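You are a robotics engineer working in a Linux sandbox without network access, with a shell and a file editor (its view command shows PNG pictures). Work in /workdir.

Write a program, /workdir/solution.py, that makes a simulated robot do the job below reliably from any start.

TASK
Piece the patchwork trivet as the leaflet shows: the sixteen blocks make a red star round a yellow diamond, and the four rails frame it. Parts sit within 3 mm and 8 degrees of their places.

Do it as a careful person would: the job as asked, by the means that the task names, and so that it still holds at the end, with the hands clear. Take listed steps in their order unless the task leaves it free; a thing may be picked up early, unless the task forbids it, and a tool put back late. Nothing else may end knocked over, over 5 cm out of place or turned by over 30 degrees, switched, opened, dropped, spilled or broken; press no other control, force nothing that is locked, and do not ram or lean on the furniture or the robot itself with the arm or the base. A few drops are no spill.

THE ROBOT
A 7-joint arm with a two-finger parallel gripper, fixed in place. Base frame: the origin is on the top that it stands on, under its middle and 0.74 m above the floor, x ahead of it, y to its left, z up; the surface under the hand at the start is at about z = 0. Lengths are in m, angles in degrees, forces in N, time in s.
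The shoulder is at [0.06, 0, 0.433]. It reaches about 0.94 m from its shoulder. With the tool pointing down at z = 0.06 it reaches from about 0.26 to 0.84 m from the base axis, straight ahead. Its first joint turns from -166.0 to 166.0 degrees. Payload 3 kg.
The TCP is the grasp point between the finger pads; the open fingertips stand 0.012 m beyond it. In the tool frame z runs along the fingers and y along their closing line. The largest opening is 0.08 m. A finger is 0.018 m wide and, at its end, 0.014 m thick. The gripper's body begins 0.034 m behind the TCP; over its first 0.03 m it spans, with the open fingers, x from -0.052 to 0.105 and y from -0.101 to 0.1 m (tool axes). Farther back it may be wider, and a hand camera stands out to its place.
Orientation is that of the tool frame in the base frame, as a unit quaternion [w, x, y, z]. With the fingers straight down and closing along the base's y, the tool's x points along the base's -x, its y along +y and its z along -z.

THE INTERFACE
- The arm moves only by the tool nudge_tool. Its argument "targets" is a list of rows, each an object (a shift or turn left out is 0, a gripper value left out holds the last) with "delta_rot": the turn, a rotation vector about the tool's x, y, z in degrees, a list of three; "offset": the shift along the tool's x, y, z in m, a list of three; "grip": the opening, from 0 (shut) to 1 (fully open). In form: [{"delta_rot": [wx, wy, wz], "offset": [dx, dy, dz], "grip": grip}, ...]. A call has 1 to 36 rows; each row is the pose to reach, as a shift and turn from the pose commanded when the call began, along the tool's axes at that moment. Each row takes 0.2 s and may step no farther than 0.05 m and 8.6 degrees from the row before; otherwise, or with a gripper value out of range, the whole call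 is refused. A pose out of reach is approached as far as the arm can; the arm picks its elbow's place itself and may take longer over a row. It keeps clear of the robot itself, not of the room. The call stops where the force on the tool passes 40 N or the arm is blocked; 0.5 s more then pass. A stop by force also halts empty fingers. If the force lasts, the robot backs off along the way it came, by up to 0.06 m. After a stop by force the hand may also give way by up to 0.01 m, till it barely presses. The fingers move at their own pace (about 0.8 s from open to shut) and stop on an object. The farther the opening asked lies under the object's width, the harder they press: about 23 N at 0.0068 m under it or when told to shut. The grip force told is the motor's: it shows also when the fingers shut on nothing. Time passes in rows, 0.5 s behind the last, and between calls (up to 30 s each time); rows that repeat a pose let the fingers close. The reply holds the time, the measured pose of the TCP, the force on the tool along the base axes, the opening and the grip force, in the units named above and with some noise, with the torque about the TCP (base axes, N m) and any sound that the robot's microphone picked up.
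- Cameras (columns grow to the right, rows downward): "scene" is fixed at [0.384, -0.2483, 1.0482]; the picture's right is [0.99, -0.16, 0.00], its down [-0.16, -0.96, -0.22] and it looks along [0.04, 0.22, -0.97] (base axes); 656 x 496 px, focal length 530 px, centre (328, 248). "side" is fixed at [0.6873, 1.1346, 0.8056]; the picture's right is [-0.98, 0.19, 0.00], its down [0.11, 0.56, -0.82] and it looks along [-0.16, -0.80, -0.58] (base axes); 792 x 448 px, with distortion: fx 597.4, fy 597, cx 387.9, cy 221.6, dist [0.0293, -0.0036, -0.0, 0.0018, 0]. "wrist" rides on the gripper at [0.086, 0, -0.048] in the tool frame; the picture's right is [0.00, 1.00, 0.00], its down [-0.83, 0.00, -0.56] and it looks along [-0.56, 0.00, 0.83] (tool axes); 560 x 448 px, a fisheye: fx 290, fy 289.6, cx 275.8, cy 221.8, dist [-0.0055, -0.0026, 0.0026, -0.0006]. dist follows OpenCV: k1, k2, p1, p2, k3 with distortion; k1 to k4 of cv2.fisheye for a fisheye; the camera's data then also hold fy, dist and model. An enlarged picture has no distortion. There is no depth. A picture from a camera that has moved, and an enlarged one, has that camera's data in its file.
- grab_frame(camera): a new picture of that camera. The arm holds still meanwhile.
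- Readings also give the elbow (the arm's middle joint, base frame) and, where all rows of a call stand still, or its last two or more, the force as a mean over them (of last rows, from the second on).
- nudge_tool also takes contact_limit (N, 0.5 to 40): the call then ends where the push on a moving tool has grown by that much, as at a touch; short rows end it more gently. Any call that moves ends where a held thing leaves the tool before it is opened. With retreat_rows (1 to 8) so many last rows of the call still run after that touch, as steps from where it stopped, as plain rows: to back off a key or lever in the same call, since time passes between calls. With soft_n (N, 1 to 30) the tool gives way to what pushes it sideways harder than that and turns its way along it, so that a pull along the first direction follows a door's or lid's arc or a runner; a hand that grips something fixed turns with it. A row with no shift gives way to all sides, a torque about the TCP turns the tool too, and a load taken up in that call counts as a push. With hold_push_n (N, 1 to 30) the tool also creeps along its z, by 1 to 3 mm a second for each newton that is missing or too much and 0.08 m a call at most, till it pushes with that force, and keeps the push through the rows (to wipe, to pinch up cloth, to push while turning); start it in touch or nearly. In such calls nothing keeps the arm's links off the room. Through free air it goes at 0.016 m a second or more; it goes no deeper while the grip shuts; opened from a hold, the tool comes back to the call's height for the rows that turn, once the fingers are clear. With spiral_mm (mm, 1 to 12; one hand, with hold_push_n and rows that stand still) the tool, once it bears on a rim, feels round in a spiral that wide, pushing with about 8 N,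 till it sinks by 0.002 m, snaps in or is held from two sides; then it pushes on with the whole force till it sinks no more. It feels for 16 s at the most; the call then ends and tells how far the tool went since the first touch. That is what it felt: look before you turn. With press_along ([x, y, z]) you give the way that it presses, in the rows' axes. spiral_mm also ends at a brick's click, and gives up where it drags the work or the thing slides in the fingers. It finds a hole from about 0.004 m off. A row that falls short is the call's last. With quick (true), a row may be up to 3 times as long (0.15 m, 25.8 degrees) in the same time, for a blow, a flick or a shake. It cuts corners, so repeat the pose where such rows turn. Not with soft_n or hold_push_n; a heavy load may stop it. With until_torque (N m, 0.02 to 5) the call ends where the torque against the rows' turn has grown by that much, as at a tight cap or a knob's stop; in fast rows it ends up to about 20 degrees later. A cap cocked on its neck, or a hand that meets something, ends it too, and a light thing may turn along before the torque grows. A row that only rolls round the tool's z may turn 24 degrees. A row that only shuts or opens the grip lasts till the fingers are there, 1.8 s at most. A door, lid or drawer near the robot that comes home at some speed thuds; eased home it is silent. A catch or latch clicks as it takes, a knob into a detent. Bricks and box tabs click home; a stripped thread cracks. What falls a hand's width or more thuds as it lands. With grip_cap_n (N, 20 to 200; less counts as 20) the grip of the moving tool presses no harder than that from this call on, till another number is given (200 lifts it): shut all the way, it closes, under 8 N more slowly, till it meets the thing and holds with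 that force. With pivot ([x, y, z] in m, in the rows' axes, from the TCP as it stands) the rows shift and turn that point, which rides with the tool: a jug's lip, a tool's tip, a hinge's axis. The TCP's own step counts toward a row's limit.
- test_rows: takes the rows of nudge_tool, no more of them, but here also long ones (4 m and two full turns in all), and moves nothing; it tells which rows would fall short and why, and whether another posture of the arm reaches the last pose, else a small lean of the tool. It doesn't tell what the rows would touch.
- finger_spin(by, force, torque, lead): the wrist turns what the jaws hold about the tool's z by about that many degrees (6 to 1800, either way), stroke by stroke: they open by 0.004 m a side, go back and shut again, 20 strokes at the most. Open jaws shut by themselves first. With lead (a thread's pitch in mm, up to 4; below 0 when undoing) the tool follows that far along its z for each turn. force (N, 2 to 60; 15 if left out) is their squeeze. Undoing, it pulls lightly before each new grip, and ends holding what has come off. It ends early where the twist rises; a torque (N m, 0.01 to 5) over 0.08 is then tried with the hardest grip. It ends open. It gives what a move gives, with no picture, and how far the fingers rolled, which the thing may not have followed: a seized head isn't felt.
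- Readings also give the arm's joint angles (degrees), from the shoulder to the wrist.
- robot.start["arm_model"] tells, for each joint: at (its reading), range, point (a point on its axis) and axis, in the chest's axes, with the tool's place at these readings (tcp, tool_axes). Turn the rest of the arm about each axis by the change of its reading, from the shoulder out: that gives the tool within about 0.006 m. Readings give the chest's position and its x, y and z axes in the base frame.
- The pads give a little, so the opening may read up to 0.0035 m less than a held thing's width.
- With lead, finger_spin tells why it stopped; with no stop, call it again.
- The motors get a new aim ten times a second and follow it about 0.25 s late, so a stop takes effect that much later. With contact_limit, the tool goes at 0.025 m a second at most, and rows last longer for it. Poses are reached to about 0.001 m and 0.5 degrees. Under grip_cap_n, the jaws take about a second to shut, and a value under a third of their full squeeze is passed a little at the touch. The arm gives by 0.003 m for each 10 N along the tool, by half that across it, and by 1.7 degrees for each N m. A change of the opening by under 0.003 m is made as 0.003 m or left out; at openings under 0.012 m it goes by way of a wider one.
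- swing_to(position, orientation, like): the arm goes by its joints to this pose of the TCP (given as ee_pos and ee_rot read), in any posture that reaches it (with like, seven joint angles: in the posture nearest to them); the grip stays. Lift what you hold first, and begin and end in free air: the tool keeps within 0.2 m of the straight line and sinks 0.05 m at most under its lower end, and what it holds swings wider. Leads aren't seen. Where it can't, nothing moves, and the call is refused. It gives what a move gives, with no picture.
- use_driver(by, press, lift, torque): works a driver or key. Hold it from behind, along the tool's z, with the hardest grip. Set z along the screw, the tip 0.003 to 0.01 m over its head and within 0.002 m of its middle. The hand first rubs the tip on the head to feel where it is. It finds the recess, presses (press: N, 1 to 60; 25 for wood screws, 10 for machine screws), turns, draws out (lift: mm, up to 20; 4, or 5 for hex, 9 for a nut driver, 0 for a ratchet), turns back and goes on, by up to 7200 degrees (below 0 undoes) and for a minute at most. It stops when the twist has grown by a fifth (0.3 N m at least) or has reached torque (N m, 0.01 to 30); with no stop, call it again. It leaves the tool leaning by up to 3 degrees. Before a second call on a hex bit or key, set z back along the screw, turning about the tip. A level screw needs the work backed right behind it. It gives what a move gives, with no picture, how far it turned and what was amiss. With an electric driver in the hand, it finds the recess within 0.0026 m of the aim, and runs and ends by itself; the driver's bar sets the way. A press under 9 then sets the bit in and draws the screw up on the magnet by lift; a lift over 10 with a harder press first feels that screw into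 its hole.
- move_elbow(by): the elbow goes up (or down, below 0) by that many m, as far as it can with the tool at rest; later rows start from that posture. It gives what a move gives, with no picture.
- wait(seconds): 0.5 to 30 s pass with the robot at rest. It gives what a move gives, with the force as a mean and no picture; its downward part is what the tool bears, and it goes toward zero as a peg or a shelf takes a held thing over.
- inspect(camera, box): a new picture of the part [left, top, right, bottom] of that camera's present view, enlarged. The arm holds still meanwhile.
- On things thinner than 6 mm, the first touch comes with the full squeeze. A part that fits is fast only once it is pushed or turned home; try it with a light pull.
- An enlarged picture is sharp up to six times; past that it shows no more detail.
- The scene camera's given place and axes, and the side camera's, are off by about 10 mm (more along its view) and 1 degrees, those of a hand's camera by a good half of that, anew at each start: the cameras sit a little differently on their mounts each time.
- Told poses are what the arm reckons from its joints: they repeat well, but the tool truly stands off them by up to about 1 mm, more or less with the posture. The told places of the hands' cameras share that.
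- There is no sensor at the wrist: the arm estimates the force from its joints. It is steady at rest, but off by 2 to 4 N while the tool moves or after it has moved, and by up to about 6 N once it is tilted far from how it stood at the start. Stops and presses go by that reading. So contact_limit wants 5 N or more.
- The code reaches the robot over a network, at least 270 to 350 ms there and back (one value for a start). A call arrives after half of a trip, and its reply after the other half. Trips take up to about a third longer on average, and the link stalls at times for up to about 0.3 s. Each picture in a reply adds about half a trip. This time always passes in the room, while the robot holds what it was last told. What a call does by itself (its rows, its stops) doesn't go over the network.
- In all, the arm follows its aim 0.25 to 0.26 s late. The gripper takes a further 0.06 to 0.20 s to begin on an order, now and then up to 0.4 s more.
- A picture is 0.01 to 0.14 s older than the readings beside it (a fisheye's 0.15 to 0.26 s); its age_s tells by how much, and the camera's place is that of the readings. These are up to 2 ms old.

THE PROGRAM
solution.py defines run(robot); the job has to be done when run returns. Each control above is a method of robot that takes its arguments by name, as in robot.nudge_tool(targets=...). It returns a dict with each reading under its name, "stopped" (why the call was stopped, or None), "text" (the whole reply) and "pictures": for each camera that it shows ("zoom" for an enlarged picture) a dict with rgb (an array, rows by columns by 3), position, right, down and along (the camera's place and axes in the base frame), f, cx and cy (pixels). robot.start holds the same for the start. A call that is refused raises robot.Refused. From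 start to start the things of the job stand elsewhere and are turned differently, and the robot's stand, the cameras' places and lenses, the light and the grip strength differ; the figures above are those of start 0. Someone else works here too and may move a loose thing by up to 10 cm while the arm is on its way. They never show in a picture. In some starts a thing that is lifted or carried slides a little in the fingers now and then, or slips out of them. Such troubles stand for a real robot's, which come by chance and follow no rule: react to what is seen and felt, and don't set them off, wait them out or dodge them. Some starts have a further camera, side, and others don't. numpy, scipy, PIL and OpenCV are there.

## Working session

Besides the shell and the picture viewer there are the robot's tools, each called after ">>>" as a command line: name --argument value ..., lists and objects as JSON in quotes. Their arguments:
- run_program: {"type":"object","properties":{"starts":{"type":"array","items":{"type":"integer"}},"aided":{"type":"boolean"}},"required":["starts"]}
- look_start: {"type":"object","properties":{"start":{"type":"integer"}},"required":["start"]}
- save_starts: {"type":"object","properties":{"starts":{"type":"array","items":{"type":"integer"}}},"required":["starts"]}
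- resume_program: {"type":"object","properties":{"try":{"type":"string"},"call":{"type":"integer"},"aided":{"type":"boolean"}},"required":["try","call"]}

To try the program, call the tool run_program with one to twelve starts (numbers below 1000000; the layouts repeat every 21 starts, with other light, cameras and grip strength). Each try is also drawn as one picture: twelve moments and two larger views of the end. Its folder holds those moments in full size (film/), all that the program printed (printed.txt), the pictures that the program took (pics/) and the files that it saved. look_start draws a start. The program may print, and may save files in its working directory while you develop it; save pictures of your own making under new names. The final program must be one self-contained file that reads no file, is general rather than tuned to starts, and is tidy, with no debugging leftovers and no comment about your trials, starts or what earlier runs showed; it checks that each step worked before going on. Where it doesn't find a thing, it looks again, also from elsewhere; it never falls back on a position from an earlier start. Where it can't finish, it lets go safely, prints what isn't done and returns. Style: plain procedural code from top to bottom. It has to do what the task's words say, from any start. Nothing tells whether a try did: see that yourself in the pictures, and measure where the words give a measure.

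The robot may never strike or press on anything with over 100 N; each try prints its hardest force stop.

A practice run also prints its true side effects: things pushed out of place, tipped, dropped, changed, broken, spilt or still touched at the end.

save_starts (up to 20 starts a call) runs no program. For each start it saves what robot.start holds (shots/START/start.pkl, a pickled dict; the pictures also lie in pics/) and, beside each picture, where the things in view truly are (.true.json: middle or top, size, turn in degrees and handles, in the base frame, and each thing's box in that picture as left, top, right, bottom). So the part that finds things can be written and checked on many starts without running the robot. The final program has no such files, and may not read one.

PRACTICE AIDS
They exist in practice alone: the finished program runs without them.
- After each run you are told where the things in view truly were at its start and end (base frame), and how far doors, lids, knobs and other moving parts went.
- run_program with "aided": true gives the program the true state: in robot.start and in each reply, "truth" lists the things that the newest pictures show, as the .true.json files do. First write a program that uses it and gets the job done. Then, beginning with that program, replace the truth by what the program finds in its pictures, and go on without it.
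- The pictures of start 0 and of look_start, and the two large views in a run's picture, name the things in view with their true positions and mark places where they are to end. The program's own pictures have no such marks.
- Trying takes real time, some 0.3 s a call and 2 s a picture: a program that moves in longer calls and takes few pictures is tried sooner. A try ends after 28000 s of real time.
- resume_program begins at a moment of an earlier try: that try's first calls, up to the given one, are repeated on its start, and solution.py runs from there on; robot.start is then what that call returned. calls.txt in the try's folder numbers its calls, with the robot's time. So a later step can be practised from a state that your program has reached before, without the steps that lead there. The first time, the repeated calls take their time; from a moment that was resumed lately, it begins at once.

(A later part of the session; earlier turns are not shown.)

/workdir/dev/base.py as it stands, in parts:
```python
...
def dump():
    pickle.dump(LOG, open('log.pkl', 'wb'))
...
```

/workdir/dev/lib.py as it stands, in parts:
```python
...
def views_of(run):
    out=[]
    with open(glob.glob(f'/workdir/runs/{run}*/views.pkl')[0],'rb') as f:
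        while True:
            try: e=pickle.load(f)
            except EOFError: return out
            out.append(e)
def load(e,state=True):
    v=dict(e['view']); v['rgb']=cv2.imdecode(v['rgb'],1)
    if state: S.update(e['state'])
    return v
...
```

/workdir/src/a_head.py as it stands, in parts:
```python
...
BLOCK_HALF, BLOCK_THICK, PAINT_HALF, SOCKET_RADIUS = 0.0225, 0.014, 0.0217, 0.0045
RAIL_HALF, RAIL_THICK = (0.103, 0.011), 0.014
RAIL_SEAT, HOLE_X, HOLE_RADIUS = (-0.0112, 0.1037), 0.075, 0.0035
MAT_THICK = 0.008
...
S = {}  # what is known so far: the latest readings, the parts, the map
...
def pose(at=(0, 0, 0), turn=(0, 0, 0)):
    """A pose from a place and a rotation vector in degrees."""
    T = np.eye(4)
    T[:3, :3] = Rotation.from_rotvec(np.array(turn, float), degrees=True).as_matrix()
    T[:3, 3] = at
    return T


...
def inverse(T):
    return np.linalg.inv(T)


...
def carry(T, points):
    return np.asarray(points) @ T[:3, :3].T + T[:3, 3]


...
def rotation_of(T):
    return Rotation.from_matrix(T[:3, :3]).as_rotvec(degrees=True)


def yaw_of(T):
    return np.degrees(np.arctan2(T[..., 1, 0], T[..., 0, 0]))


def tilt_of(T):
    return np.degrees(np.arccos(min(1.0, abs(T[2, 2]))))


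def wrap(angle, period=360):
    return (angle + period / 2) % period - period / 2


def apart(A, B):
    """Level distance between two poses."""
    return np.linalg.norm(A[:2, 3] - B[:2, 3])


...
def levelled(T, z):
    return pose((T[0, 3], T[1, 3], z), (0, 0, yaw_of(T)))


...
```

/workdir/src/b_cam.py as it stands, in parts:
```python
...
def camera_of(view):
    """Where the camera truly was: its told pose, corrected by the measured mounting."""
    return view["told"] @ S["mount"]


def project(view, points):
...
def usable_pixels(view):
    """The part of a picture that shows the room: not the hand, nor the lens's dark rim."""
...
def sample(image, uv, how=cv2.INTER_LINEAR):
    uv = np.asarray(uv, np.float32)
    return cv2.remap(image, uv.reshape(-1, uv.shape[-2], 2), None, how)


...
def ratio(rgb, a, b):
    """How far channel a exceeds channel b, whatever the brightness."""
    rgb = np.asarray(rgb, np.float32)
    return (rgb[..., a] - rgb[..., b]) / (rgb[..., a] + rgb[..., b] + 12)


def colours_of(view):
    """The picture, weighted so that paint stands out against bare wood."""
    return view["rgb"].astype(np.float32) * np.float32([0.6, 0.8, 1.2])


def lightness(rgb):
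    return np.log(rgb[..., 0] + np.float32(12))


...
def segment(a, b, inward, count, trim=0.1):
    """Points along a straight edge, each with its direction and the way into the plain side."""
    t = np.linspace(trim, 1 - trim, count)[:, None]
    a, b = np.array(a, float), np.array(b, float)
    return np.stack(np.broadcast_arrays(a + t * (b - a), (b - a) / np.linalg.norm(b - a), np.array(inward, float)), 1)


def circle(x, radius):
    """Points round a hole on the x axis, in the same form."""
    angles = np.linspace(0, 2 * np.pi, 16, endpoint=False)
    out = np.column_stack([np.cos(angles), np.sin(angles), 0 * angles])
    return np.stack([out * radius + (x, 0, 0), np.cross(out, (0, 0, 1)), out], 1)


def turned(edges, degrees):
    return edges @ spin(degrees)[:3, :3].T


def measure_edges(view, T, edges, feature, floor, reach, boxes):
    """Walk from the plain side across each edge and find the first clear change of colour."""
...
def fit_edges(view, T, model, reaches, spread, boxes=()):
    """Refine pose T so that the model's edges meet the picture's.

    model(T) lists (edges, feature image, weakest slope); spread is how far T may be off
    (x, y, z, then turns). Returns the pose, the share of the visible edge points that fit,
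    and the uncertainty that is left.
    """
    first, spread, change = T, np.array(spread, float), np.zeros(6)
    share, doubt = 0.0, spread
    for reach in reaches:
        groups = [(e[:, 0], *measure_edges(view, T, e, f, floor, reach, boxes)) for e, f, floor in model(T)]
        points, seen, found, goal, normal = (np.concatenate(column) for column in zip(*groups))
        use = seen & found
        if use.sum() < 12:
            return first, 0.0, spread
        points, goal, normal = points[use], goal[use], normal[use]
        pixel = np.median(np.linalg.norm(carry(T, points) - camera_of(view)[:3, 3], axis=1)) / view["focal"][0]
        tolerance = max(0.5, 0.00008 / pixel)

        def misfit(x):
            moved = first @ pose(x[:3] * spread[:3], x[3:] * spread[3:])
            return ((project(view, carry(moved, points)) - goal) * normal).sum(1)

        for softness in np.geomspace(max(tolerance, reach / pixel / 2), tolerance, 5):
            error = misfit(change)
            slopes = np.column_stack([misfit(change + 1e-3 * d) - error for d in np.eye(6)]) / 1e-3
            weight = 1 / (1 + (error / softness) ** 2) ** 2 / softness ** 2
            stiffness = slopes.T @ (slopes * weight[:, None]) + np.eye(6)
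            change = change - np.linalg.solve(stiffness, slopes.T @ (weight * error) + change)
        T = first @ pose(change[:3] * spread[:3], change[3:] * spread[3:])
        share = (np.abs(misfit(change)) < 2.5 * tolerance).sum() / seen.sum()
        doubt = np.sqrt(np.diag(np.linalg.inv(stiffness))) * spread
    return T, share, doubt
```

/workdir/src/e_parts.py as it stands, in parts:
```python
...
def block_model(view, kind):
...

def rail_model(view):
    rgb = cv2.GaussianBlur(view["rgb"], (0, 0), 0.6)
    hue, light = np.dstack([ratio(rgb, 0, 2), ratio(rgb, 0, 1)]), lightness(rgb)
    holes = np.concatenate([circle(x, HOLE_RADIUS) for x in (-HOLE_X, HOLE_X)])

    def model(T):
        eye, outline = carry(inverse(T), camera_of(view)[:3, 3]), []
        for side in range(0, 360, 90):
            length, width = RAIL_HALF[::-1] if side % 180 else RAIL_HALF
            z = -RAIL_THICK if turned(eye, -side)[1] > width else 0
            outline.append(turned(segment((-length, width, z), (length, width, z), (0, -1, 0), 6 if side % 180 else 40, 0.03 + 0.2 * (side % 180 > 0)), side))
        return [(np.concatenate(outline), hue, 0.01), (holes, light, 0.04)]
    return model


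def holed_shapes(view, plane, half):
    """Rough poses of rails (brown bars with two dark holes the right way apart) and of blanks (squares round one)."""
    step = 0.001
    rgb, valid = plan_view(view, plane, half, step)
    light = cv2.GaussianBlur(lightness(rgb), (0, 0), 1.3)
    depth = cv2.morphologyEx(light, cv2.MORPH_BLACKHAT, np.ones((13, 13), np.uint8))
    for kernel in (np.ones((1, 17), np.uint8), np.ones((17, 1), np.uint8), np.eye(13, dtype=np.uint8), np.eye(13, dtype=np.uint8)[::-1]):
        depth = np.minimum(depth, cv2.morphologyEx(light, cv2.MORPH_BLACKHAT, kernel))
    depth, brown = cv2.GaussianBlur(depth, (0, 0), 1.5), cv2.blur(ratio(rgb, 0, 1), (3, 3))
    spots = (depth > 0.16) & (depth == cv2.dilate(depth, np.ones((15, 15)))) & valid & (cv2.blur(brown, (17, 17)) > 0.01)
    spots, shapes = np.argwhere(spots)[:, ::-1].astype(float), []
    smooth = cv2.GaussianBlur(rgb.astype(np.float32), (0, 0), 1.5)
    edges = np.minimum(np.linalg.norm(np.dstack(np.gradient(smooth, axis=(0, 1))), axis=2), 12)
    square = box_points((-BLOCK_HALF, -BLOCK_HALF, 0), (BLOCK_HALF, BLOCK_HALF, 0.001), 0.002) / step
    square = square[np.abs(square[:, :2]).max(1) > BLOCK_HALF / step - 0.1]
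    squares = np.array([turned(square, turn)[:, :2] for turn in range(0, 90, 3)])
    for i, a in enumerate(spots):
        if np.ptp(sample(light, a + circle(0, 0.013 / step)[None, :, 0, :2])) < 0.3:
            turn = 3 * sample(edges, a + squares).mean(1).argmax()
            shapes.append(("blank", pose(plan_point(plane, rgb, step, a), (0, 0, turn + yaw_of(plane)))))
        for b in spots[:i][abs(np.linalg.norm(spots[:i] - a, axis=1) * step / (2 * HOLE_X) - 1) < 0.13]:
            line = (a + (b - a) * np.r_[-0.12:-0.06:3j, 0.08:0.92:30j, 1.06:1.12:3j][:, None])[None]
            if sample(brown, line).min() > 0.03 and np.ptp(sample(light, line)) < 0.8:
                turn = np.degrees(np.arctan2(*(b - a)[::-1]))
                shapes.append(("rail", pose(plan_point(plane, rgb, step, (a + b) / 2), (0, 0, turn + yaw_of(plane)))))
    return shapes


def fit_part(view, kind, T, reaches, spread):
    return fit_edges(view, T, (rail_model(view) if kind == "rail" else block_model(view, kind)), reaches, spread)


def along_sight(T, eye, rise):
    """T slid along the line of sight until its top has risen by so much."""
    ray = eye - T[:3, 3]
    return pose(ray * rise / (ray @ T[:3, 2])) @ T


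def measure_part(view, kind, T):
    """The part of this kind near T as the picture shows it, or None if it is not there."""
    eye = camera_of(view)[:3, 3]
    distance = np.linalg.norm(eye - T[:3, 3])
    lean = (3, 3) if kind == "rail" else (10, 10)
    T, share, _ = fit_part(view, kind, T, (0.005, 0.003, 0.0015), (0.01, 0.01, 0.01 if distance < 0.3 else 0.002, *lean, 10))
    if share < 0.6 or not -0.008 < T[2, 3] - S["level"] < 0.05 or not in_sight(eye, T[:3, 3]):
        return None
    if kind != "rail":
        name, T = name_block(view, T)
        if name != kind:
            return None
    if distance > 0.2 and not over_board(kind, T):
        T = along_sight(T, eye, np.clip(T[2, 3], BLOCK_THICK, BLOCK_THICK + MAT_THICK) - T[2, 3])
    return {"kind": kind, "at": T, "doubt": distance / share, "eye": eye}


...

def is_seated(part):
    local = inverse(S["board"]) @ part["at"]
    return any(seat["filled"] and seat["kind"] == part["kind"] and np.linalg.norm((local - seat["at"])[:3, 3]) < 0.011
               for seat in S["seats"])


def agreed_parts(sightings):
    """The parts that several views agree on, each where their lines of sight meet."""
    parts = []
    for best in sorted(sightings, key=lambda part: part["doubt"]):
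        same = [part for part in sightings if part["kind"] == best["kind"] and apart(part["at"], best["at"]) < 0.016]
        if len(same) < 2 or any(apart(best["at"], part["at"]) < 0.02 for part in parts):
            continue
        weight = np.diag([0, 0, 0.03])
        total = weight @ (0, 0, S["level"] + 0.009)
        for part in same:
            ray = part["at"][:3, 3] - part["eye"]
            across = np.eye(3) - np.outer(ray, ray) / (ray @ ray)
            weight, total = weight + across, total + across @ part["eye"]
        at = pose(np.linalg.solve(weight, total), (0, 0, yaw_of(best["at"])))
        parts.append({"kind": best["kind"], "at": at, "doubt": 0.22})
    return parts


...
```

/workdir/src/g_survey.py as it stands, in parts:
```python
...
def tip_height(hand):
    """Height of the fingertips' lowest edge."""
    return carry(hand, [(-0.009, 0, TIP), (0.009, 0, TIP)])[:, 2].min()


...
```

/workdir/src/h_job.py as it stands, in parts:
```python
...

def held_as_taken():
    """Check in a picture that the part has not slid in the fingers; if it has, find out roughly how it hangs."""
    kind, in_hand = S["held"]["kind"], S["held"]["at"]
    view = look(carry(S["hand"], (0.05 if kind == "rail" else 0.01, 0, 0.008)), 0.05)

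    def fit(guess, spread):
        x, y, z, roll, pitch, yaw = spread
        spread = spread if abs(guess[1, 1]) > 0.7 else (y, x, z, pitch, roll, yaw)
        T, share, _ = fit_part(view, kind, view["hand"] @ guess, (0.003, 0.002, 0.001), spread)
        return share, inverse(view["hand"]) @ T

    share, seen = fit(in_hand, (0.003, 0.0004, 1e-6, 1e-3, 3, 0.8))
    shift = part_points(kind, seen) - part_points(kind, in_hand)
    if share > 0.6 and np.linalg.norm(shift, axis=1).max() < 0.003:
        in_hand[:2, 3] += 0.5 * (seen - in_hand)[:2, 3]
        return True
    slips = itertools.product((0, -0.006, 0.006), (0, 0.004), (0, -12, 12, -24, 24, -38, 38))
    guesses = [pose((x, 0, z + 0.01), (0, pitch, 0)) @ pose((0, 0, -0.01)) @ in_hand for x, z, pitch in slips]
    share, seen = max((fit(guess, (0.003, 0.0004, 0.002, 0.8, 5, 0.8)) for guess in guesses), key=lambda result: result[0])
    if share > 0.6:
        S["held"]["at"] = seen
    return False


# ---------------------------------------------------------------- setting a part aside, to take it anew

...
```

View /workdir/tmp/a.png

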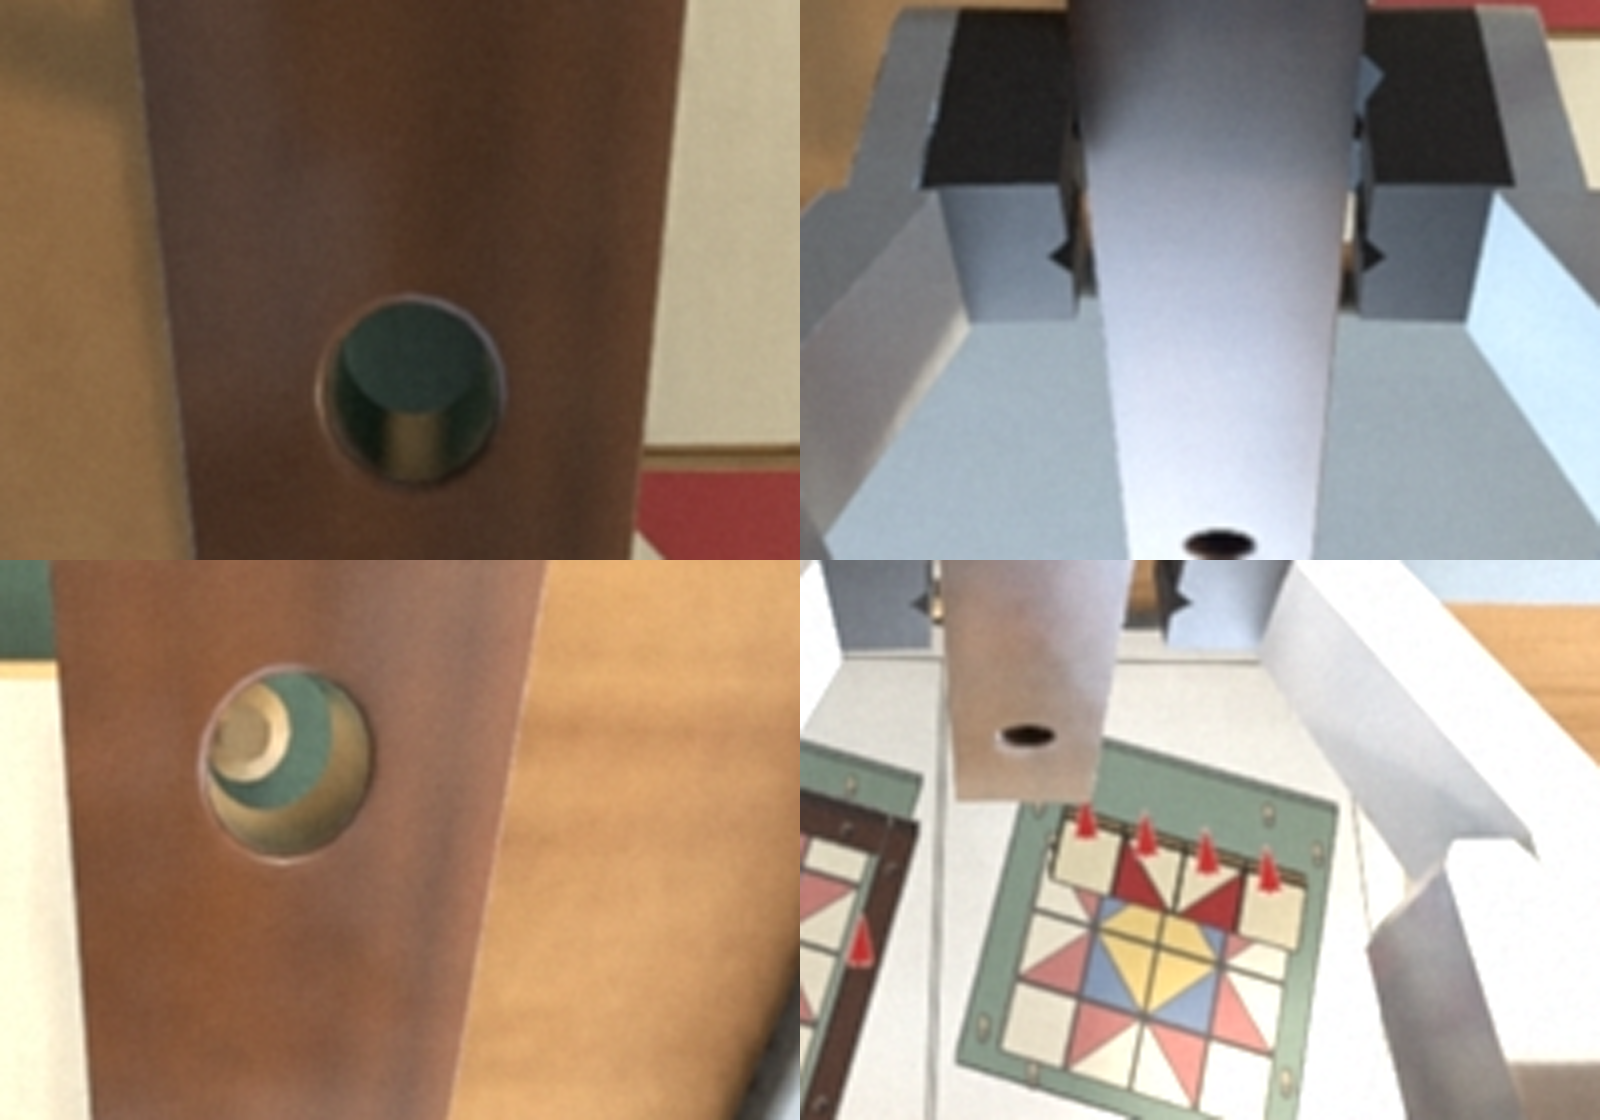

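```bash
cd /workdir && cat > dev/t33.py <<'E'
exec(open('/workdir/dev/lib.py').read())
out=pickle.load(open('/workdir/tmp/held_rails.pkl','rb'))
S['calibrated']=True
def model2(view,r=0.0043,floor=2.0,log=True):
    c=np.log(view['rgb'].astype(np.float32)+25)*np.float32([60,80,100]) if log else colours_of(view)
    holes = np.concatenate([circle(x, r) for x in (-HOLE_X, HOLE_X)])
    def model(T):
        eye, outline = carry(inverse(T), camera_of(view)[:3, 3]), []
        for side in range(0, 360, 90):
            length, width = RAIL_HALF[::-1] if side % 180 else RAIL_HALF
            z = -RAIL_THICK if turned(eye, -side)[1] > width and side%180==0 else 0
            outline.append(turned(segment((-length, width, z), (length, width, z), (0, -1, 0), 6 if side % 180 else 40, 0.03 + 0.2 * (side % 180 > 0)), side))
        return [(np.concatenate(outline), c, floor), (holes, c, floor)]
    return model
if __name__=='__main__':
  for name,kw in (('log',{}),('lin',dict(log=False))):
    R=[]
    for run,n,e in out:
        v=load(e); h=S['held']['at']
        T,share,doubt=fit_edges(v,v['hand']@h,model2(v,**kw),(0.005,0.003,0.0015,0.001),(0.006,0.0005,0.002,0.5,4,1))
        d=inverse(h)@inverse(v['hand'])@T
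        s=(inverse(v['hand'])@T)
        grip=-(s[:3,3]-0)[0]
        zg=carry(s,(np.dot(-s[:3,3],s[:3,0]),0,0))[2]-h[2,3]
        R.append((int(run[-1]),n,h[0,3]*1000,(s[0,3]-h[0,3])*1000,s[1,3]*1000,zg*1000,*rotation_of(d),share*100))
    R=np.array(R); print(name)
    for st in (0,7):
        r=R[R[:,0]==st][:,3:]; print(st,'med',np.median(r,0),'p5',np.percentile(r,5,0),'p95',np.percentile(r,95,0))
    if name=='log': print(R[(np.abs(R[:,2])>10)|(R[:,1]<90)])
E
python dev/t33.py
```

```text
log
0 med [ 1.9 -0.1  1.1  0.  -0.2 -0.  85.9] p5 [-4.8 -0.3  0.6 -0.1 -2.1 -0.4 76.2] p95 [ 2.7  0.1  3.2  0.1  2.1  0.2 92.9]
7 med [ 1.  -0.1  0.5  0.   0.4  0.1 80.7] p5 [-4.9 -0.6 -0.3 -0.1 -0.7 -0.2 55. ] p95 [ 2.1  0.   3.5  0.1  2.3  0.2 87.6]
[[  0.   76.    0.    1.8  -0.2   2.1  -0.   -1.4   0.1  84.7]
 [  0.   78.   -0.3  -4.3  -0.1   1.3   0.    0.2  -0.   87.7]
 [  0.   80.    0.3  -4.8  -0.2   1.3  -0.    0.5  -0.3  91.5]
 [  0.   82.   -0.1  -4.2  -0.1   1.2  -0.1  -0.1  -0.4  87.7]
 [  0.   84.   -0.9  -4.5  -0.1   1.4  -0.   -0.1  -0.2  89.3]
 [  0.   86.   -0.3  -3.6  -0.1   1.2  -0.    0.4  -0.4  88.5]
 [  0.   88.   -0.4  -4.4  -0.2   1.3  -0.   -0.2  -0.3  89.5]
 [  0.  110.  -60.   -4.5  -0.5   2.    0.    3.6  -0.3  71.8]
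 [  0.  118.   20.2  -0.2   0.1  -0.    0.   -0.6  -0.   79.4]
 [  0.  120.   20.6  -0.6   0.   -0.    0.   -1.1   0.1  79.4]
 [  0.  130.  -59.6  -5.4  -0.    0.4   0.    1.3   0.2  47.6]
 [  0.  132.  -60.2  -4.5  -0.4   1.1  -0.   -1.9  -0.2  83.3]
 [  0.  134.  -60.1  -2.2   0.1   1.2   0.1  -1.2   0.3  87.5]
 [  0.  136.  -60.6  -1.8   0.2   1.    0.1  -1.2   0.4  85. ]
 [  0.  138.  -61.2  -1.1   0.    0.9   0.   -0.9   0.2  85. ]
 [  0.  142.   60.   -0.3   0.1   1.2   0.1  -0.   -0.1  85.5]
 [  0.  153.   59.6  -1.   -0.3   1.4   0.1  -1.4  -0.3  75. ]
 [  0.  155.   60.1  -4.5  -0.2   0.9  -0.   -0.2  -0.   87.5]
 [  0.  157.   59.   -3.3  -0.2   0.9  -0.   -0.2  -0.1  90.7]
 [  0.  160.   59.9  -3.2  -0.5   0.7   0.1  -1.7   0.2  92.7]
 [  0.  162.   59.8   2.7  -0.8   0.9   0.1  -0.2   0.5  89.1]
 [  0.  165.  -60.4  -4.8  -0.3   2.1   0.1   1.9  -0.2  69.4]
 [  0.  167.  -60.   -2.5   0.1   1.1  -0.1  -2.8   0.2  82.1]
 [  7.   81.   -0.7   1.7   0.    3.5  -0.1  -0.4   0.2  78.7]
 [  7.   83.   -0.2  -0.7  -0.4   0.5  -0.1   2.3   0.2  60.7]
 [  7.   85.    0.3   2.1   0.2   0.1   0.    2.2   0.5  61.4]
 [  7.   87.   -0.1  -1.6  -0.9  -1.   -0.    2.1  -0.3  55.1]
 [  7.   89.   -0.4   0.4  -0.9  -0.8   0.    1.4  -0.2  51.7]
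 [  7.  129.   60.1   2.7  -0.1   2.3  -0.1  -0.8   0.   78.6]
 [  7.  131.   59.8  -3.   -0.    1.1  -0.   -0.1  -0.   83.3]
 [  7.  133.   60.   -3.9  -0.2   1.5  -0.   -0.2   0.2  75.9]
 [  7.  190.  -20.1  -5.   -0.2   1.5  -0.1   3.2  -0.1  83. ]]
lin
0 med [ 1.9 -0.1  1.1 -0.  -0.2 -0.  87.7] p5 [-4.8 -0.3  0.5 -0.1 -2.  -0.4 79.4] p95 [ 2.7  0.1  3.2  0.1  2.3  0.3 92.9]
7 med [ 1.  -0.1  0.5  0.1  0.3  0.1 87.6] p5 [-4.7 -0.3  0.2 -0.1 -0.7 -0.3 67.5] p95 [ 2.1 -0.   3.4  0.2  2.7  0.3 92.1]
```

```bash
cd /workdir && cat > dev/t34.py <<'E'
exec(open('/workdir/dev/lib.py').read())
import re
S['calibrated']=True
def mk(mode,r=0.0043):
  def rm(view):
    rgb = cv2.GaussianBlur(view["rgb"], (0, 0), 0.6)
    c=colours_of(view); hue=np.dstack([ratio(rgb, 0, 2), ratio(rgb, 0, 1)]); light=lightness(rgb)
    holes = np.concatenate([circle(x, r) for x in (-HOLE_X, HOLE_X)])
    def model(T):
        eye, outline = carry(inverse(T), camera_of(view)[:3, 3]), []
        for side in range(0, 360, 90):
            length, width = RAIL_HALF[::-1] if side % 180 else RAIL_HALF
            z = -RAIL_THICK if turned(eye, -side)[1] > width and mode!='top' else 0
            outline.append(turned(segment((-length, width, z), (length, width, z), (0, -1, 0), 6 if side % 180 else 40, 0.03 + 0.2 * (side % 180 > 0)), side))
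        o=np.concatenate(outline)
        if mode=='hue': return [(o,hue,.01),(holes,c,2.0)]
        if mode=='mix': return [(o,np.dstack([hue*3,light[...,None]*.5]),.02),(holes,c,2.0)]
        return [(o, c, 2.0), (holes, c, 2.0)]
    return model
  return rm
data=[]
for run in ('016_start0','016_start7'):
    V=views_of(run); L=open(glob.glob(f'/workdir/runs/{run}*/out.txt')[0]).read().split('\n')
    for i,l in enumerate(L):
        m=re.search(r"close_on -> \(True, '\((\S+) (\S+) (\S+) y(\S+) t(\S+)\)",l)
        m2=m and re.search(r"'v(\d+)'",L[i-1])
        if m2:
            n=int(m2.group(1))
            if n+1<len(V) and V[n+1]['by']=='held_as_taken' and V[n+1]['state']['held']['kind']=='rail':
                x,y,z,yaw,t=map(float,m.groups())
                if t>0.1: continue
                at=pose((x/1e3,y/1e3,z/1e3),(0,0,yaw))
                v=load(V[n+1]); h=S['held']['at']
                T,share,_=fit_edges(v,v['hand']@h,mk('top')(v),(0.005,0.003,0.0015,0.001),(0.006,0.0005,0.002,0.5,4,1))
                d=inverse(h)@inverse(v['hand'])@T
                data.append((run,n,V[n],at@pose((d[0,3],0,0))))
pickle.dump(data,open('/workdir/tmp/hover_rails.pkl','wb')); print(len(data))
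for mode in ('hue','col','top','mix'):
  for sp in ((0.01,0.01,0.01,3,3,10),(0.01,0.01,1e-6,1e-3,1e-3,10)):
    R=[]
    for run,n,e,at in data:
        v=load(e)
        T,share,_=fit_edges(v,at@pose((.003,.002,0),(0,0,1)),mk(mode)(v),(0.005,0.003,0.0015),sp)
        d=inverse(at)@T; sg=np.sign(at[:3,0]@v['hand'][:3,0])
        R.append((int(run[-1]),*(d[:3,3]*1000*(sg,sg,1)),*rotation_of(d),share*100))
    R=np.array(R)
    for st in (0,7):
        r=R[R[:,0]==st][:,1:]; print(mode,sp[2]>1e-4,st,'med',np.median(r,0),'p5',np.percentile(r,5,0),'p95',np.percentile(r,95,0))
E
python dev/t34.py
```

```text
Traceback (most recent call last):
  File "/workdir/dev/t34.py", line 30, in <module>
    x,y,z,yaw,t=map(float,m.groups())
    ^^^^^^^^^^^
ValueError: could not convert string to float: "3.3)'"
```

```bash
cd /workdir && sed -i 's/ y(\\S+) t(\\S+)\\)"/ y(\\S+) t([0-9.]+)\\)"/' dev/t34.py && python dev/t34.py
```

```text
89
hue True 0 med [-0.7 -0.   2.  -0.1  0.8  0.  91.5] p5 [-3.7 -0.1 -5.6 -0.9 -1.  -0.1 75.1] p95 [ 0.9  0.   2.5  1.3  1.7  0.1 95. ]
hue True 7 med [-0.6  0.   1.  -0.   0.5  0.  77.7] p5 [-1.5 -0.4 -5.8 -0.6 -1.  -0.1 69.6] p95 [ 1.3  0.1  1.9  1.   3.   0.2 86.4]
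hue False 0 med [-0.1  0.1  0.   0.  -0.   0.1 80. ] p5 [-3.1 -0.5 -0.  -0.  -0.  -0.2 53. ] p95 [ 0.6  0.4  0.   0.   0.   0.5 86.3]
hue False 7 med [ 0.7  0.   0.  -0.  -0.  -0.  75. ] p5 [-0.6 -0.1 -0.  -0.  -0.  -0.8 54.2] p95 [ 1.7  0.6  0.   0.   0.   0.1 81.5]
col True 0 med [-0.5  0.1 -0.4 -0.1 -0.7  0.  91.5] p5 [-3.5  0.  -6.3 -0.9 -2.6 -0.2 54.7] p95 [ 0.6  1.1  2.   1.   2.5  0.2 95.1]
col True 7 med [-0.1 -0.  -0.5  0.2 -0.4  0.1 74. ] p5 [-1.  -0.1 -2.2 -0.5 -0.8 -0.6 58. ] p95 [ 1.5  1.1  0.2  1.1  4.5  0.2 84. ]
col False 0 med [-0.1  0.1  0.   0.   0.  -0.1 80.5] p5 [-3.4  0.  -0.  -0.  -0.  -0.2 53.9] p95 [ 0.6  0.8  0.   0.   0.   0.2 87.5]
col False 7 med [ 0.9  0.   0.  -0.  -0.   0.  72.6] p5 [-0.9 -0.1 -0.  -0.  -0.  -0.4 53.6] p95 [ 2.1  0.9  0.   0.   0.   0.2 76.5]
top True 0 med [-0.5  0.1 -0.4 -0.1 -0.5  0.  91.5] p5 [-1.6  0.  -1.2 -0.9 -2.6 -0.2 54.7] p95 [ 0.9  0.8  2.   1.   2.5  0.2 95.1]
top True 7 med [-0.1 -0.  -0.4  0.2 -0.3  0.1 74.3] p5 [-1.2 -0.1 -2.2 -0.5 -0.8 -0.6 58. ] p95 [ 1.5  1.1  0.2  1.1  4.5  0.2 84.5]
top False 0 med [-0.   0.1  0.   0.  -0.  -0.1 80.5] p5 [-1.8  0.  -0.  -0.  -0.  -0.2 56.3] p95 [ 0.9  0.8  0.   0.   0.   0.2 87.5]
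top False 7 med [ 0.9  0.   0.  -0.  -0.   0.  72.6] p5 [-0.9 -0.1 -0.  -0.  -0.  -0.4 53.6] p95 [ 2.1  0.9  0.   0.   0.   0.2 77.1]
mix True 0 med [-0.6  0.   1.6  0.   0.8  0.  92.5] p5 [-2.5 -0.  -5.4 -1.  -1.2 -0.1 71.8] p95 [ 0.8  0.1  2.   1.3  1.7  0.1 96.2]
mix True 7 med [ 0.9  0.1 -0.2  0.2  2.9  0.1 69.3] p5 [-1.5 -0.3 -5.3 -0.9 -0.9 -0.2 64.9] p95 [ 1.8  0.2  0.9  1.   4.4  0.4 77.3]
mix False 0 med [-0.1  0.1  0.   0.  -0.  -0.  82.5] p5 [-2.5 -0.  -0.  -0.  -0.  -0.6 56.2] p95 [ 0.6  0.5  0.   0.   0.   0.1 87.5]
mix False 7 med [ 0.7  0.   0.  -0.  -0.  -0.  72. ] p5 [-0.8 -0.  -0.  -0.  -0.  -0.9 62.4] p95 [ 1.5  0.7  0.   0.   0.   0.1 81. ]
```

```bash
cd /workdir && cat > dev/t35.py <<'E'
exec(open('/workdir/dev/lib.py').read())
S['calibrated']=True
for run in ('016_start0','016_start7'):
    V=views_of(run)
    for n,e in enumerate(V):
        if e['by']=='held_as_taken' and e['state']['held']['kind']!='rail':
            v=load(e); h=S['held']['at']; kind=S['held']['kind']; o=''
            for z in (1e-6,0.003):
                x,y,roll,pitch,yaw=0.003,0.0004,1e-3,3,.8
                sp=(x,y,z,roll,pitch,yaw) if abs(h[1,1])>.7 else (y,x,z,pitch,roll,yaw)
                T,share,_=fit_part(v,kind,v['hand']@h,(0.004,0.003,0.002,0.001),sp)
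                s=inverse(v['hand'])@T
                o+=' | %s %s %.2f'%((s-h)[:3,3]*1000,rotation_of(s@inverse(h))[1:],share)
            print(run[-1],n,kind[:3],(h[:3,3]*1000)[[0,2]],o)
E
python dev/t35.py; grep -h "lower_onto_seat ->\|touch_down" runs/016_start0/out.txt | head -36 | cut -c12-130 | paste - - | cut -c60-200
```

```text
0 22 cre [0.4 6.6]  | [-0.2  0.   0. ] [ 0.6 -0.2] 1.00 | [-0.3  0.   0. ] [ 0.5 -0.2] 1.00
0 25 red [-0.5  6.8]  | [-0.8  0.1 -0. ] [-0.3  0.4] 0.95 | [-0.4  0.  -0.3] [-0.1  0.3] 0.98
0 28 red [0.2 6.2]  | [0.1 0.  0. ] [-0.1 -0.2] 1.00 | [-0.1 -0.   0.2] [-0.2 -0.3] 1.00
0 31 cre [-0.1  6.8]  | [-0.6 -0.  -0. ] [0.6 0.1] 1.00 | [-0.5 -0.  -0.1] [0.7 0.1] 1.00
0 34 red [-0.2  6.2]  | [ 0.5 -0.3  0. ] [0.2 0. ] 1.00 | [ 0.1 -0.2  0.3] [0.  0.1] 1.00
0 37 blu [0.1 6.9]  | [ 0.  -0.3 -0. ] [-0.1  0.3] 1.00 | [ 0.1 -0.3 -0.1] [-0.1  0.3] 1.00
0 40 blu [0.2 6.6]  | [3.8 0.2 0. ] [1.7 0.4] 0.89 | [ 0.5 -0.   2.7] [-0.1  0.1] 0.98
0 42 blu [0.  6.4]  | [-0.4 -0.   0. ] [-0.3  0.2] 1.00 | [-0.4 -0.   0. ] [-0.3  0.2] 1.00
0 45 red [-0.   6.6]  | [ 0.1 -0.3 -0. ] [-0.2  0.1] 1.00 | [ 0.4 -0.3 -0.3] [-0.1  0. ] 1.00
0 48 red [0.3 6.4]  | [-1.  -0.1  0. ] [-0.4  0.3] 1.00 | [-1.5 -0.1  0.3] [-0.7  0.4] 1.00
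0 53 blu [-0.2  6.5]  | [ 0.6 -0.3 -0. ] [-0.  -0.1] 1.00 | [ 0.8 -0.3 -0.1] [ 0.1 -0.1] 1.00
0 56 blu [0.2 6.3]  | [-0.3 -0.3 -0. ] [0.1 0. ] 1.00 | [ 0.1 -0.3 -0.2] [ 0.3 -0.1] 1.00
0 59 red [-0.4  6.7]  | [ 0.9 -0.1  0. ] [-0.4 -0.3] 0.98 | [ 0.8 -0.1  0. ] [-0.4 -0.3] 0.98
0 62 cre [-0.1  6.2]  | [-0.2  0.   0. ] [ 0.6 -0.1] 0.96 | [-0.3  0.   0. ] [ 0.6 -0.1] 0.96
0 65 red [0.  7.3]  | [-0.6 -0.2 -0. ] [-0.2 -0.4] 1.00 | [ 0.4 -0.3 -0.7] [ 0.3 -0.6] 1.00
0 70 red [0.5 7.1]  | [ 0.4 -0.3 -0. ] [0.2 0. ] 0.98 | [ 0.8 -0.2 -0.3] [0.4 0.1] 1.00
0 73 cre [-0.1  5.9]  | [-0.5 -0.  -0. ] [0.8 0. ] 1.00 | [-0.4 -0.  -0. ] [0.8 0. ] 1.00
7 22 cre [0.4 6.8]  | [-0.3  0.  -0. ] [ 0.1 -0. ] 0.71 | [-0.1  0.  -0.1] [ 0.2 -0. ] 0.71
7 25 red [-0.6  5.9]  | [ 0.6  0.1 -0. ] [-0.1 -0.3] 1.00 | [ 0.7  0.1 -0. ] [-0.1 -0.2] 1.00
7 34 red [-0.7  5.7]  | [0.2 0.1 0. ] [ 0.1 -0.1] 0.76 | [0.1 0.1 0.1] [ 0.  -0.1] 0.76
7 37 cre [0.1 6.8]  | [ 0.5 -0.   0. ] [ 0.7 -0.4] 1.00 | [-0.   0.   0.3] [ 0.5 -0.4] 1.00
7 40 red [0.4 6.4]  | [-0.1  0.1  0. ] [-0.2 -0. ] 1.00 | [-0.3  0.1  0.1] [-0.3 -0. ] 1.00
7 43 blu [0.3 6.5]  | [ 0.2 -0.4 -0. ] [-0.1  0.2] 1.00 | [ 0.4 -0.4 -0.1] [0.  0.2] 1.00
7 46 blu [-0.5  7.1]  | [-0.2  0.   0. ] [-0.3 -0.6] 1.00 | [-0.2  0.   0. ] [-0.3 -0.6] 1.00
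7 49 red [-0.  6.]  | [ 0.8 -0.   0. ] [-0.1 -0.7] 1.00 | [0.4 0.  0.2] [-0.2 -0.6] 1.00
7 52 red [-0.2  7.1]  | [ 0.8 -0.3  0. ] [-0.1 -0. ] 0.98 | [ 0.7 -0.3  0.1] [-0.2  0. ] 0.98
7 55 blu [-0.   6.4]  | [-0.  -0.2  0. ] [ 0.1 -0.2] 0.90 | [-0.3 -0.2  0.2] [-0.  -0.3] 0.90
7 58 blu [0.1 6.8]  | [ 0.3 -0.3 -0. ] [ 0.5 -0.4] 1.00 | [ 0.7 -0.3 -0.2] [ 0.6 -0.5] 1.00
7 62 red [-0.2  6.7]  | [ 0.8 -0.4  0. ] [-0.1 -0.5] 1.00 | [-0.3 -0.2  0.7] [-0.6 -0.3] 1.00
7 65 cre [0.1 6.4]  | [0.5 0.  0. ] [0.4 0.4] 0.93 | [0.  0.  0.3] [0.3 0.4] 0.93
7 68 red [-0.4  6.8]  | [ 0.3 -0.3 -0. ] [-0.2 -0.3] 1.00 | [ 0.6 -0.3 -0.1] [-0.1 -0.3] 1.00
7 71 red [0.3 6.5]  | [ 0.8 -0.2  0. ] [-0.   0.1] 1.00 | [ 0.4 -0.2  0.3] [-0.2  0. ] 1.00
7 74 cre [-0.1  6.5]  | [ 0.2 -0.   0. ] [ 0.2 -0.2] 0.93 | [-0.   0.   0.1] [ 0.1 -0.2] 0.93
8.0 y-127.5 t0.2)', '(0.1 0.1 6.0 y-90.0 t0.2)')
8.0 y-127.6 t0.3)', '(0.3 0.2 5.9 y-0.1 t0.3)')
38.6 y-127.4 t0.4)', '(0.6 -0.1 7.1 y0.1 t0.4)')
38.8 y142.4 t0.2)', '(0.2 0.3 6.7 y-0.1 t0.2)')
8.1 y-127.3 t0.1)', '(-0.2 -0.5 6.7 y0.3 t0.1)')
7.5 y-37.7 t0.3)', '(0.1 -0.2 5.3 y-0.1 t0.3)')
68.3 y-37.4 t0.2)', '(0.1 -0.3 33.4 y0.4 t0.6)')
(-0.2 0.3 6.3 y0.1 t0.3)')	touch_down -> 25.2
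 '(0.5 0.2 6.3 y0.1 t0.2)')	touch_down -> 25.1
 '(-0.1 0.2 6.4 y-0.0 t0.4)')	touch_down -> 25.3
'(0.3 -0.3 5.8 y-0.1 t0.1)')	touch_down -> 25.5
'(-0.3 -0.1 5.9 y-0.1 t0.1)')	touch_down -> 25.0
(-0.8 -0.3 5.7 y0.2 t0.4)')	touch_down -> 25.2
 '(0.2 0.3 6.8 y180.0 t0.3)')	touch_down -> 24.9
 '(0.4 0.3 6.1 y-0.1 t0.0)')	touch_down -> 25.1
'(-0.0 -0.2 5.1 y-0.1 t0.4)')	touch_down -> 25.3
(0.2 -0.6 7.2 y-89.8 t0.3)')	touch_down -> 25.2
', '(-0.6 0.1 36.5 y179.8 t0.2)')	lower_onto_seat -> (False, '(509.3 -11.9 66.9 y-127.8 t0.1)', '(-3.8 0.2 37.3 y179.6 t1.8)')
```

```bash
cd /workdir && python - <<'E'
import re
def sub(f,a,b,new):
    s=open(f).read(); i=s.index(a); j=s.index(b,i); open(f,'w').write(s[:i]+new+s[j:])
def rep(f,a,b):
    s=open(f).read(); assert s.count(a)==1,(f,a,s.count(a)); open(f,'w').write(s.replace(a,b))
rep('src/a_head.py','0.075, 0.0035','0.075, 0.0043')
sub('src/e_parts.py','def rail_model','def holed_shapes','''def rail_model(view):
    rgb, colour = cv2.GaussianBlur(view["rgb"], (0, 0), 0.6), colours_of(view)
    hue = np.dstack([ratio(rgb, 0, 2), ratio(rgb, 0, 1)])
    length, width = RAIL_HALF
    end = segment((length, -width, 0), (length, width, 0), (-1, 0, 0), 6, 0.23)
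    side = segment((-length, width, 0), (length, width, 0), (0, -1, 0), 40, 0.03)
    foot = segment((-length, width, -RAIL_THICK), (length, width, -RAIL_THICK), (0, -1, 0), 40, 0.03)

    def model(T):
        eye = carry(inverse(T), camera_of(view)[:3, 3])
        groups = [(np.concatenate([turned(end, turn), circle(x, HOLE_RADIUS)]), colour, 2.0) for turn, x in ((0, HOLE_X), (180, -HOLE_X))]
        for turn in (0, 180):
            flank_shows = turned(eye, -turn)[1] > width + 0.004
            groups.append((turned(foot, turn), hue, 0.01) if flank_shows else (turned(side, turn), colour, 2.0))
        return groups
    return model


''')
sub('src/e_parts.py','def fit_part','def along_sight','''def fit_part(view, kind, T, reaches, spread):
    """The part's pose near T, and how well it fits. A rail's sides fit anywhere along them, so a hole must fit too."""
    if kind != "rail":
        return fit_edges(view, T, block_model(view, kind), reaches, spread)
    T, share = fit_edges(view, T, rail_model(view), reaches, spread)
    holes = [fit_edges(view, T, lambda _: [(circle(x, HOLE_RADIUS), colours_of(view), 2.0)], (0.002,), (0.0004,) * 6)[1]
             for x in (-HOLE_X, HOLE_X)]
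    return T, share if max(holes) > 0.55 else 0.0


''')
rep('src/e_parts.py','''    lean = (3, 3) if kind == "rail" else (10, 10)
    T, share, _ = fit_part(view, kind, T, (0.005, 0.003, 0.0015), (0.01, 0.01, 0.01 if distance < 0.3 else 0.002, *lean, 10))
''','''    reaches, spread = (0.005, 0.003, 0.0015), (0.01, 0.01, 0.01 if distance < 0.3 else 0.002)
    flat, flat_share = fit_part(view, kind, levelled(T, T[2, 3]), reaches, (*spread, 0.01, 0.01, 10))
    T, share = fit_part(view, kind, T, reaches, (*spread, 10, 10, 10))
    if flat_share > share - (0.15 if kind == "rail" else 0.05):
        T, share = flat, max(share, flat_share)
''')
sub('src/e_parts.py','def is_seated','def agreed_parts','''def is_seated(part):
    """Whether a sighting is of a seated part, seen at a wrong distance at most."""
    at = inverse(S["board"]) @ along_sight(part["at"], part["eye"], S["level"] + BLOCK_THICK - part["at"][2, 3])
    return any(seat["filled"] and seat["kind"] == part["kind"] and apart(at, seat["at"]) < 0.006
               and abs(wrap(yaw_of(at) - yaw_of(seat["at"]), 90)) < 6 for seat in S["seats"])


''')
# fit_edges: no use for the remaining uncertainty
rep('src/b_cam.py','''Returns the pose, the share of the visible edge points that fit,
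    and the uncertainty that is left.
''','''Returns the pose and the share of the visible edge points that fit.
''')
rep('src/b_cam.py','''    share, doubt = 0.0, spread
''','')
rep('src/b_cam.py','return first, 0.0, spread','return first, 0.0')
rep('src/b_cam.py','''        share = (np.abs(misfit(change)) < 2.5 * tolerance).sum() / seen.sum()
        doubt = np.sqrt(np.diag(np.linalg.inv(stiffness))) * spread
    return T, share, doubt''','''    return T, (np.abs(misfit(change)) < 2.5 * tolerance).sum() / seen.sum()''')
for f in ('src/g_survey.py','src/i_seat.py'):
    s=open(f).read(); s=s.replace('share, _ = fit_','share = fit_'); open(f,'w').write(s)
sub('src/h_job.py','def held_as_taken','# ---------------------------------------------------------------- setting','''def measure_grip():
    """Measure how the part sits in the fingers, as it may have slid. Returns whether it is fit to be seated so."""
    kind, in_hand = S["held"]["kind"], S["held"]["at"]
    view = look(carry(S["hand"], (0.05 if kind == "rail" else 0.01, 0, 0.008)), 0.05)
    spread = (0.004, 0.0004, 0.003, 0.3, 3, 0.6) if abs(in_hand[1, 1]) > 0.7 else (0.0004, 0.004, 0.003, 3, 0.3, 0.6)
    best = 0.6, None
    for pitch in (0, -10, 10, -22, 22, -36, 36):
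        for x, z in itertools.product((0, -0.006, 0.006, -0.012, 0.012), (0, 0.003)):
            guess = pose((x, 0, z + 0.01), (0, pitch, 0)) @ pose((0, 0, -0.01)) @ in_hand
            T, share = fit_part(view, kind, view["hand"] @ guess, (0.004, 0.003, 0.002, 0.001), spread)
            if share > best[0] + 0.02:
                best = share, inverse(view["hand"]) @ T
        if best[0] > 0.68:
            break
    if best[1] is None:
        return False
    S["held"]["at"] = best[1]
    return tilt_of(best[1] @ inverse(in_hand)) < 6 and tip_height(inverse(best[1])) < -0.0012


''')
s=open('src/i_seat.py').read().replace('held_as_taken','measure_grip'); open('src/i_seat.py','w').write(s)
s=open('dev/shim.py').read().replace('held_as_taken','measure_grip'); open('dev/shim.py','w').write(s)
E
cat > dev/t36.py <<'E'
exec(open('/workdir/dev/lib.py').read())
S['calibrated']=True
for run in ('016_start0','016_start7'):
    V=views_of(run); R=[]
    for n,e in enumerate(V):
        if e['by']=='held_as_taken':
            import copy
            e=copy.deepcopy(e); v=load(e); h=S['held']['at'].copy(); kind=S['held']['kind']
            look=lambda *a: v
            t=time.time(); ok=measure_grip(); s=S['held']['at']
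            R.append((kind=='rail',n,ok,*((s-h)[:3,3]*1000),*rotation_of(s@inverse(h)),time.time()-t))
    R=np.array(R)
    for k in (0,1):
        r=R[R[:,0]==k]; print(run,k,len(r),r[:,2].sum(),'med',np.median(r[:,3:],0),'min',r[:,3:].min(0),'max',r[:,3:].max(0))
    print(R[R[:,2]==0])
E
python dev/t36.py
```

```text
016_start0 0 17 17.0 med [ 0.  -0.1 -0.   0.   0.   0.   0.1] min [-1.4 -0.3 -0.6 -0.1 -0.6 -0.4  0.1] max [1.  0.  2.7 0.1 0.7 0.4 0.2]
016_start0 1 75 66.0 med [ 1.5 -0.1  0.9  0.   1.   0.   0.5] min [-7.1 -0.8 -1.9 -0.1 -3.3 -0.5  0.3] max [3.  0.1 6.  0.1 3.8 0.5 3.8]
[[  1.   76.    0.    0.    0.    0.    0.    0.    0.    2.7]
 [  1.  181.    0.    0.    0.    0.    0.   -0.   -0.    3.4]
 [  1.  201.    0.    0.    0.    0.    0.    0.   -0.    3.4]
 [  1.  205.    0.    0.    0.    0.    0.    0.    0.    3.3]
 [  1.  229.    0.    0.    0.    0.    0.    0.   -0.    3.2]
 [  1.  233.    0.    0.    0.    0.    0.    0.   -0.    3. ]
 [  1.  235.    0.    0.    0.    0.    0.   -0.    0.    3.4]
 [  1.  251.    0.    0.    0.    0.    0.    0.   -0.    3.8]
 [  1.  263.    0.    0.    0.    0.    0.    0.   -0.    3.1]]
016_start7 0 16 16.0 med [ 0.1 -0.   0.1  0.  -0.  -0.1  0.1] min [-1.3 -0.4 -0.2 -0.1 -0.6 -0.5  0.1] max [0.8 0.1 0.7 0.2 0.5 0.2 0.1]
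016_start7 1 60 60.0 med [ 1.  -0.1  0.5  0.  -0.3 -0.1  0.4] min [-5.4 -0.2 -0.1 -0.  -3.  -0.5  0.3] max [ 3.4 -0.   3.9  0.1  4.1  0.3  0.4]
[]
```

```bash
cd /workdir && python - <<'E'
def sub(f,a,b,new):
    s=open(f).read(); i=s.index(a); j=s.index(b,i); open(f,'w').write(s[:i]+new+s[j:])
sub('src/e_parts.py','def fit_part','def along_sight','''def hole_shows(view, T, x):
    seen, found, _, _ = measure_edges(view, T, circle(x, HOLE_RADIUS), colours_of(view), 2.0, 0.0008, ())
    return (seen & found).mean()


def fit_part(view, kind, T, reaches, spread):
    """The part's pose near T, and how well it fits. A rail's sides fit anywhere along them, so a hole must show too."""
    T, share = fit_edges(view, T, rail_model(view) if kind == "rail" else block_model(view, kind), reaches, spread)
    if kind == "rail" and max(hole_shows(view, T, x) for x in (-HOLE_X, HOLE_X)) < 0.7:
        return T, 0.0
    return T, share


''')
E
cat > dev/t37.py <<'E'
exec(open('/workdir/dev/lib.py').read())
S['calibrated']=True
R=[]
for run,n,e in pickle.load(open('/workdir/tmp/held_rails.pkl','rb')):
    v=load(e); h=S['held']['at']
    T,share=fit_edges(v,v['hand']@h,rail_model(v),(0.005,0.003,0.0015,0.001),(0.006,0.0005,0.002,0.5,4,1))
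    R.append([max(hole_shows(v,T@pose((d,0,0)),x) for x in (-HOLE_X,HOLE_X))*100 for d in (0,.002,-.003,.006,.02,-.03,.05)])
print(np.percentile(R,(0,5,50,95,100),axis=0))
R=[]
for run,n,e,at in pickle.load(open('/workdir/tmp/hover_rails.pkl','rb')):
    v=load(e)
    T,share=fit_edges(v,at,rail_model(v),(0.005,0.003,0.0015),(0.01,0.01,0.01,0.01,.01,10))
    d=inverse(at)@T
    R.append([max(hole_shows(v,T@pose((d,0,0)),x) for x in (-HOLE_X,HOLE_X))*100 for d in (0,.002,-.003,.006,.02,-.03,.05)]+[share*100,*(d[:3,3]*1000)])
print(np.percentile(R,(0,5,50,95,100),axis=0))
E
python dev/t37.py
```

```text
[[ 43.8  12.5  18.8   6.2   0.    0.    0. ]
 [100.   54.4  50.   29.4   0.    0.    6.2]
 [100.  100.  100.   68.8  56.2  62.5  56.2]
 [100.  100.  100.  100.  100.  100.   93.8]
 [100.  100.  100.  100.  100.  100.  100. ]]
[[ 81.2  56.2  50.   37.5   6.2   6.2   6.2  48.7  -1.9  -1.7 -12.2]
 [100.   87.5  62.5  50.   18.8  43.8  37.5  55.4  -0.9  -0.7  -1.1]
 [100.  100.   81.2  68.8  50.   68.8  62.5  81.   -0.2   0.    0.6]
 [100.  100.  100.   87.5  87.5  93.8  87.5  88.8   0.7   0.9   1.1]
 [100.  100.  100.  100.  100.  100.   93.8  90.    2.7   1.8   1.6]]
```

```bash
cd /workdir && python - <<'E'
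def sub(f,a,b,new):
    s=open(f).read(); i=s.index(a); j=s.index(b,i); open(f,'w').write(s[:i]+new+s[j:])
sub('src/e_parts.py','def hole_shows','def fit_part','''def hole_contrast(view, T, x):
    """How much a rail's hole differs from the wood round it, nearly all the way round."""
    uv = project(view, carry(T, [circle(x, radius)[:, 0] for radius in (0.0028, 0.0062)]))
    inner, outer = np.log(sample(view["rgb"], uv) + np.float32(20))
    return np.percentile(np.linalg.norm(inner - outer, axis=1) * sample(usable_pixels(view), uv, cv2.INTER_NEAREST).all(0), 25)


''')
E
sed -i 's/hole_shows/hole_contrast/g' src/e_parts.py dev/t37.py; python dev/t37.py
```

```text
[[  9.8   5.2   3.8   2.    0.7   1.2   1.8]
 [ 15.5   8.7   4.7   3.4   1.2   1.3   2.2]
 [ 81.5  19.6   9.9   6.6   4.2   3.4   4.3]
 [188.9  64.2  36.3  11.9   7.5   7.8   8.1]
 [252.9  77.2  78.2  14.9  12.3  10.8  43.6]]
[[  7.3   4.5   2.9   2.3   2.    1.4   0.   48.7  -1.9  -1.7 -12.2]
 [ 49.    8.9   4.5   2.6   2.5   2.    1.6  55.4  -0.9  -0.7  -1.1]
 [ 87.8  20.4   6.9   4.9   4.4   5.2   2.9  81.   -0.2   0.    0.6]
 [146.1  75.7  10.1   8.9  11.4  26.6   4.9  88.8   0.7   0.9   1.1]
 [173.7 134.3 101.4   9.6  12.6  30.2   6.1  90.    2.7   1.8   1.6]]
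```

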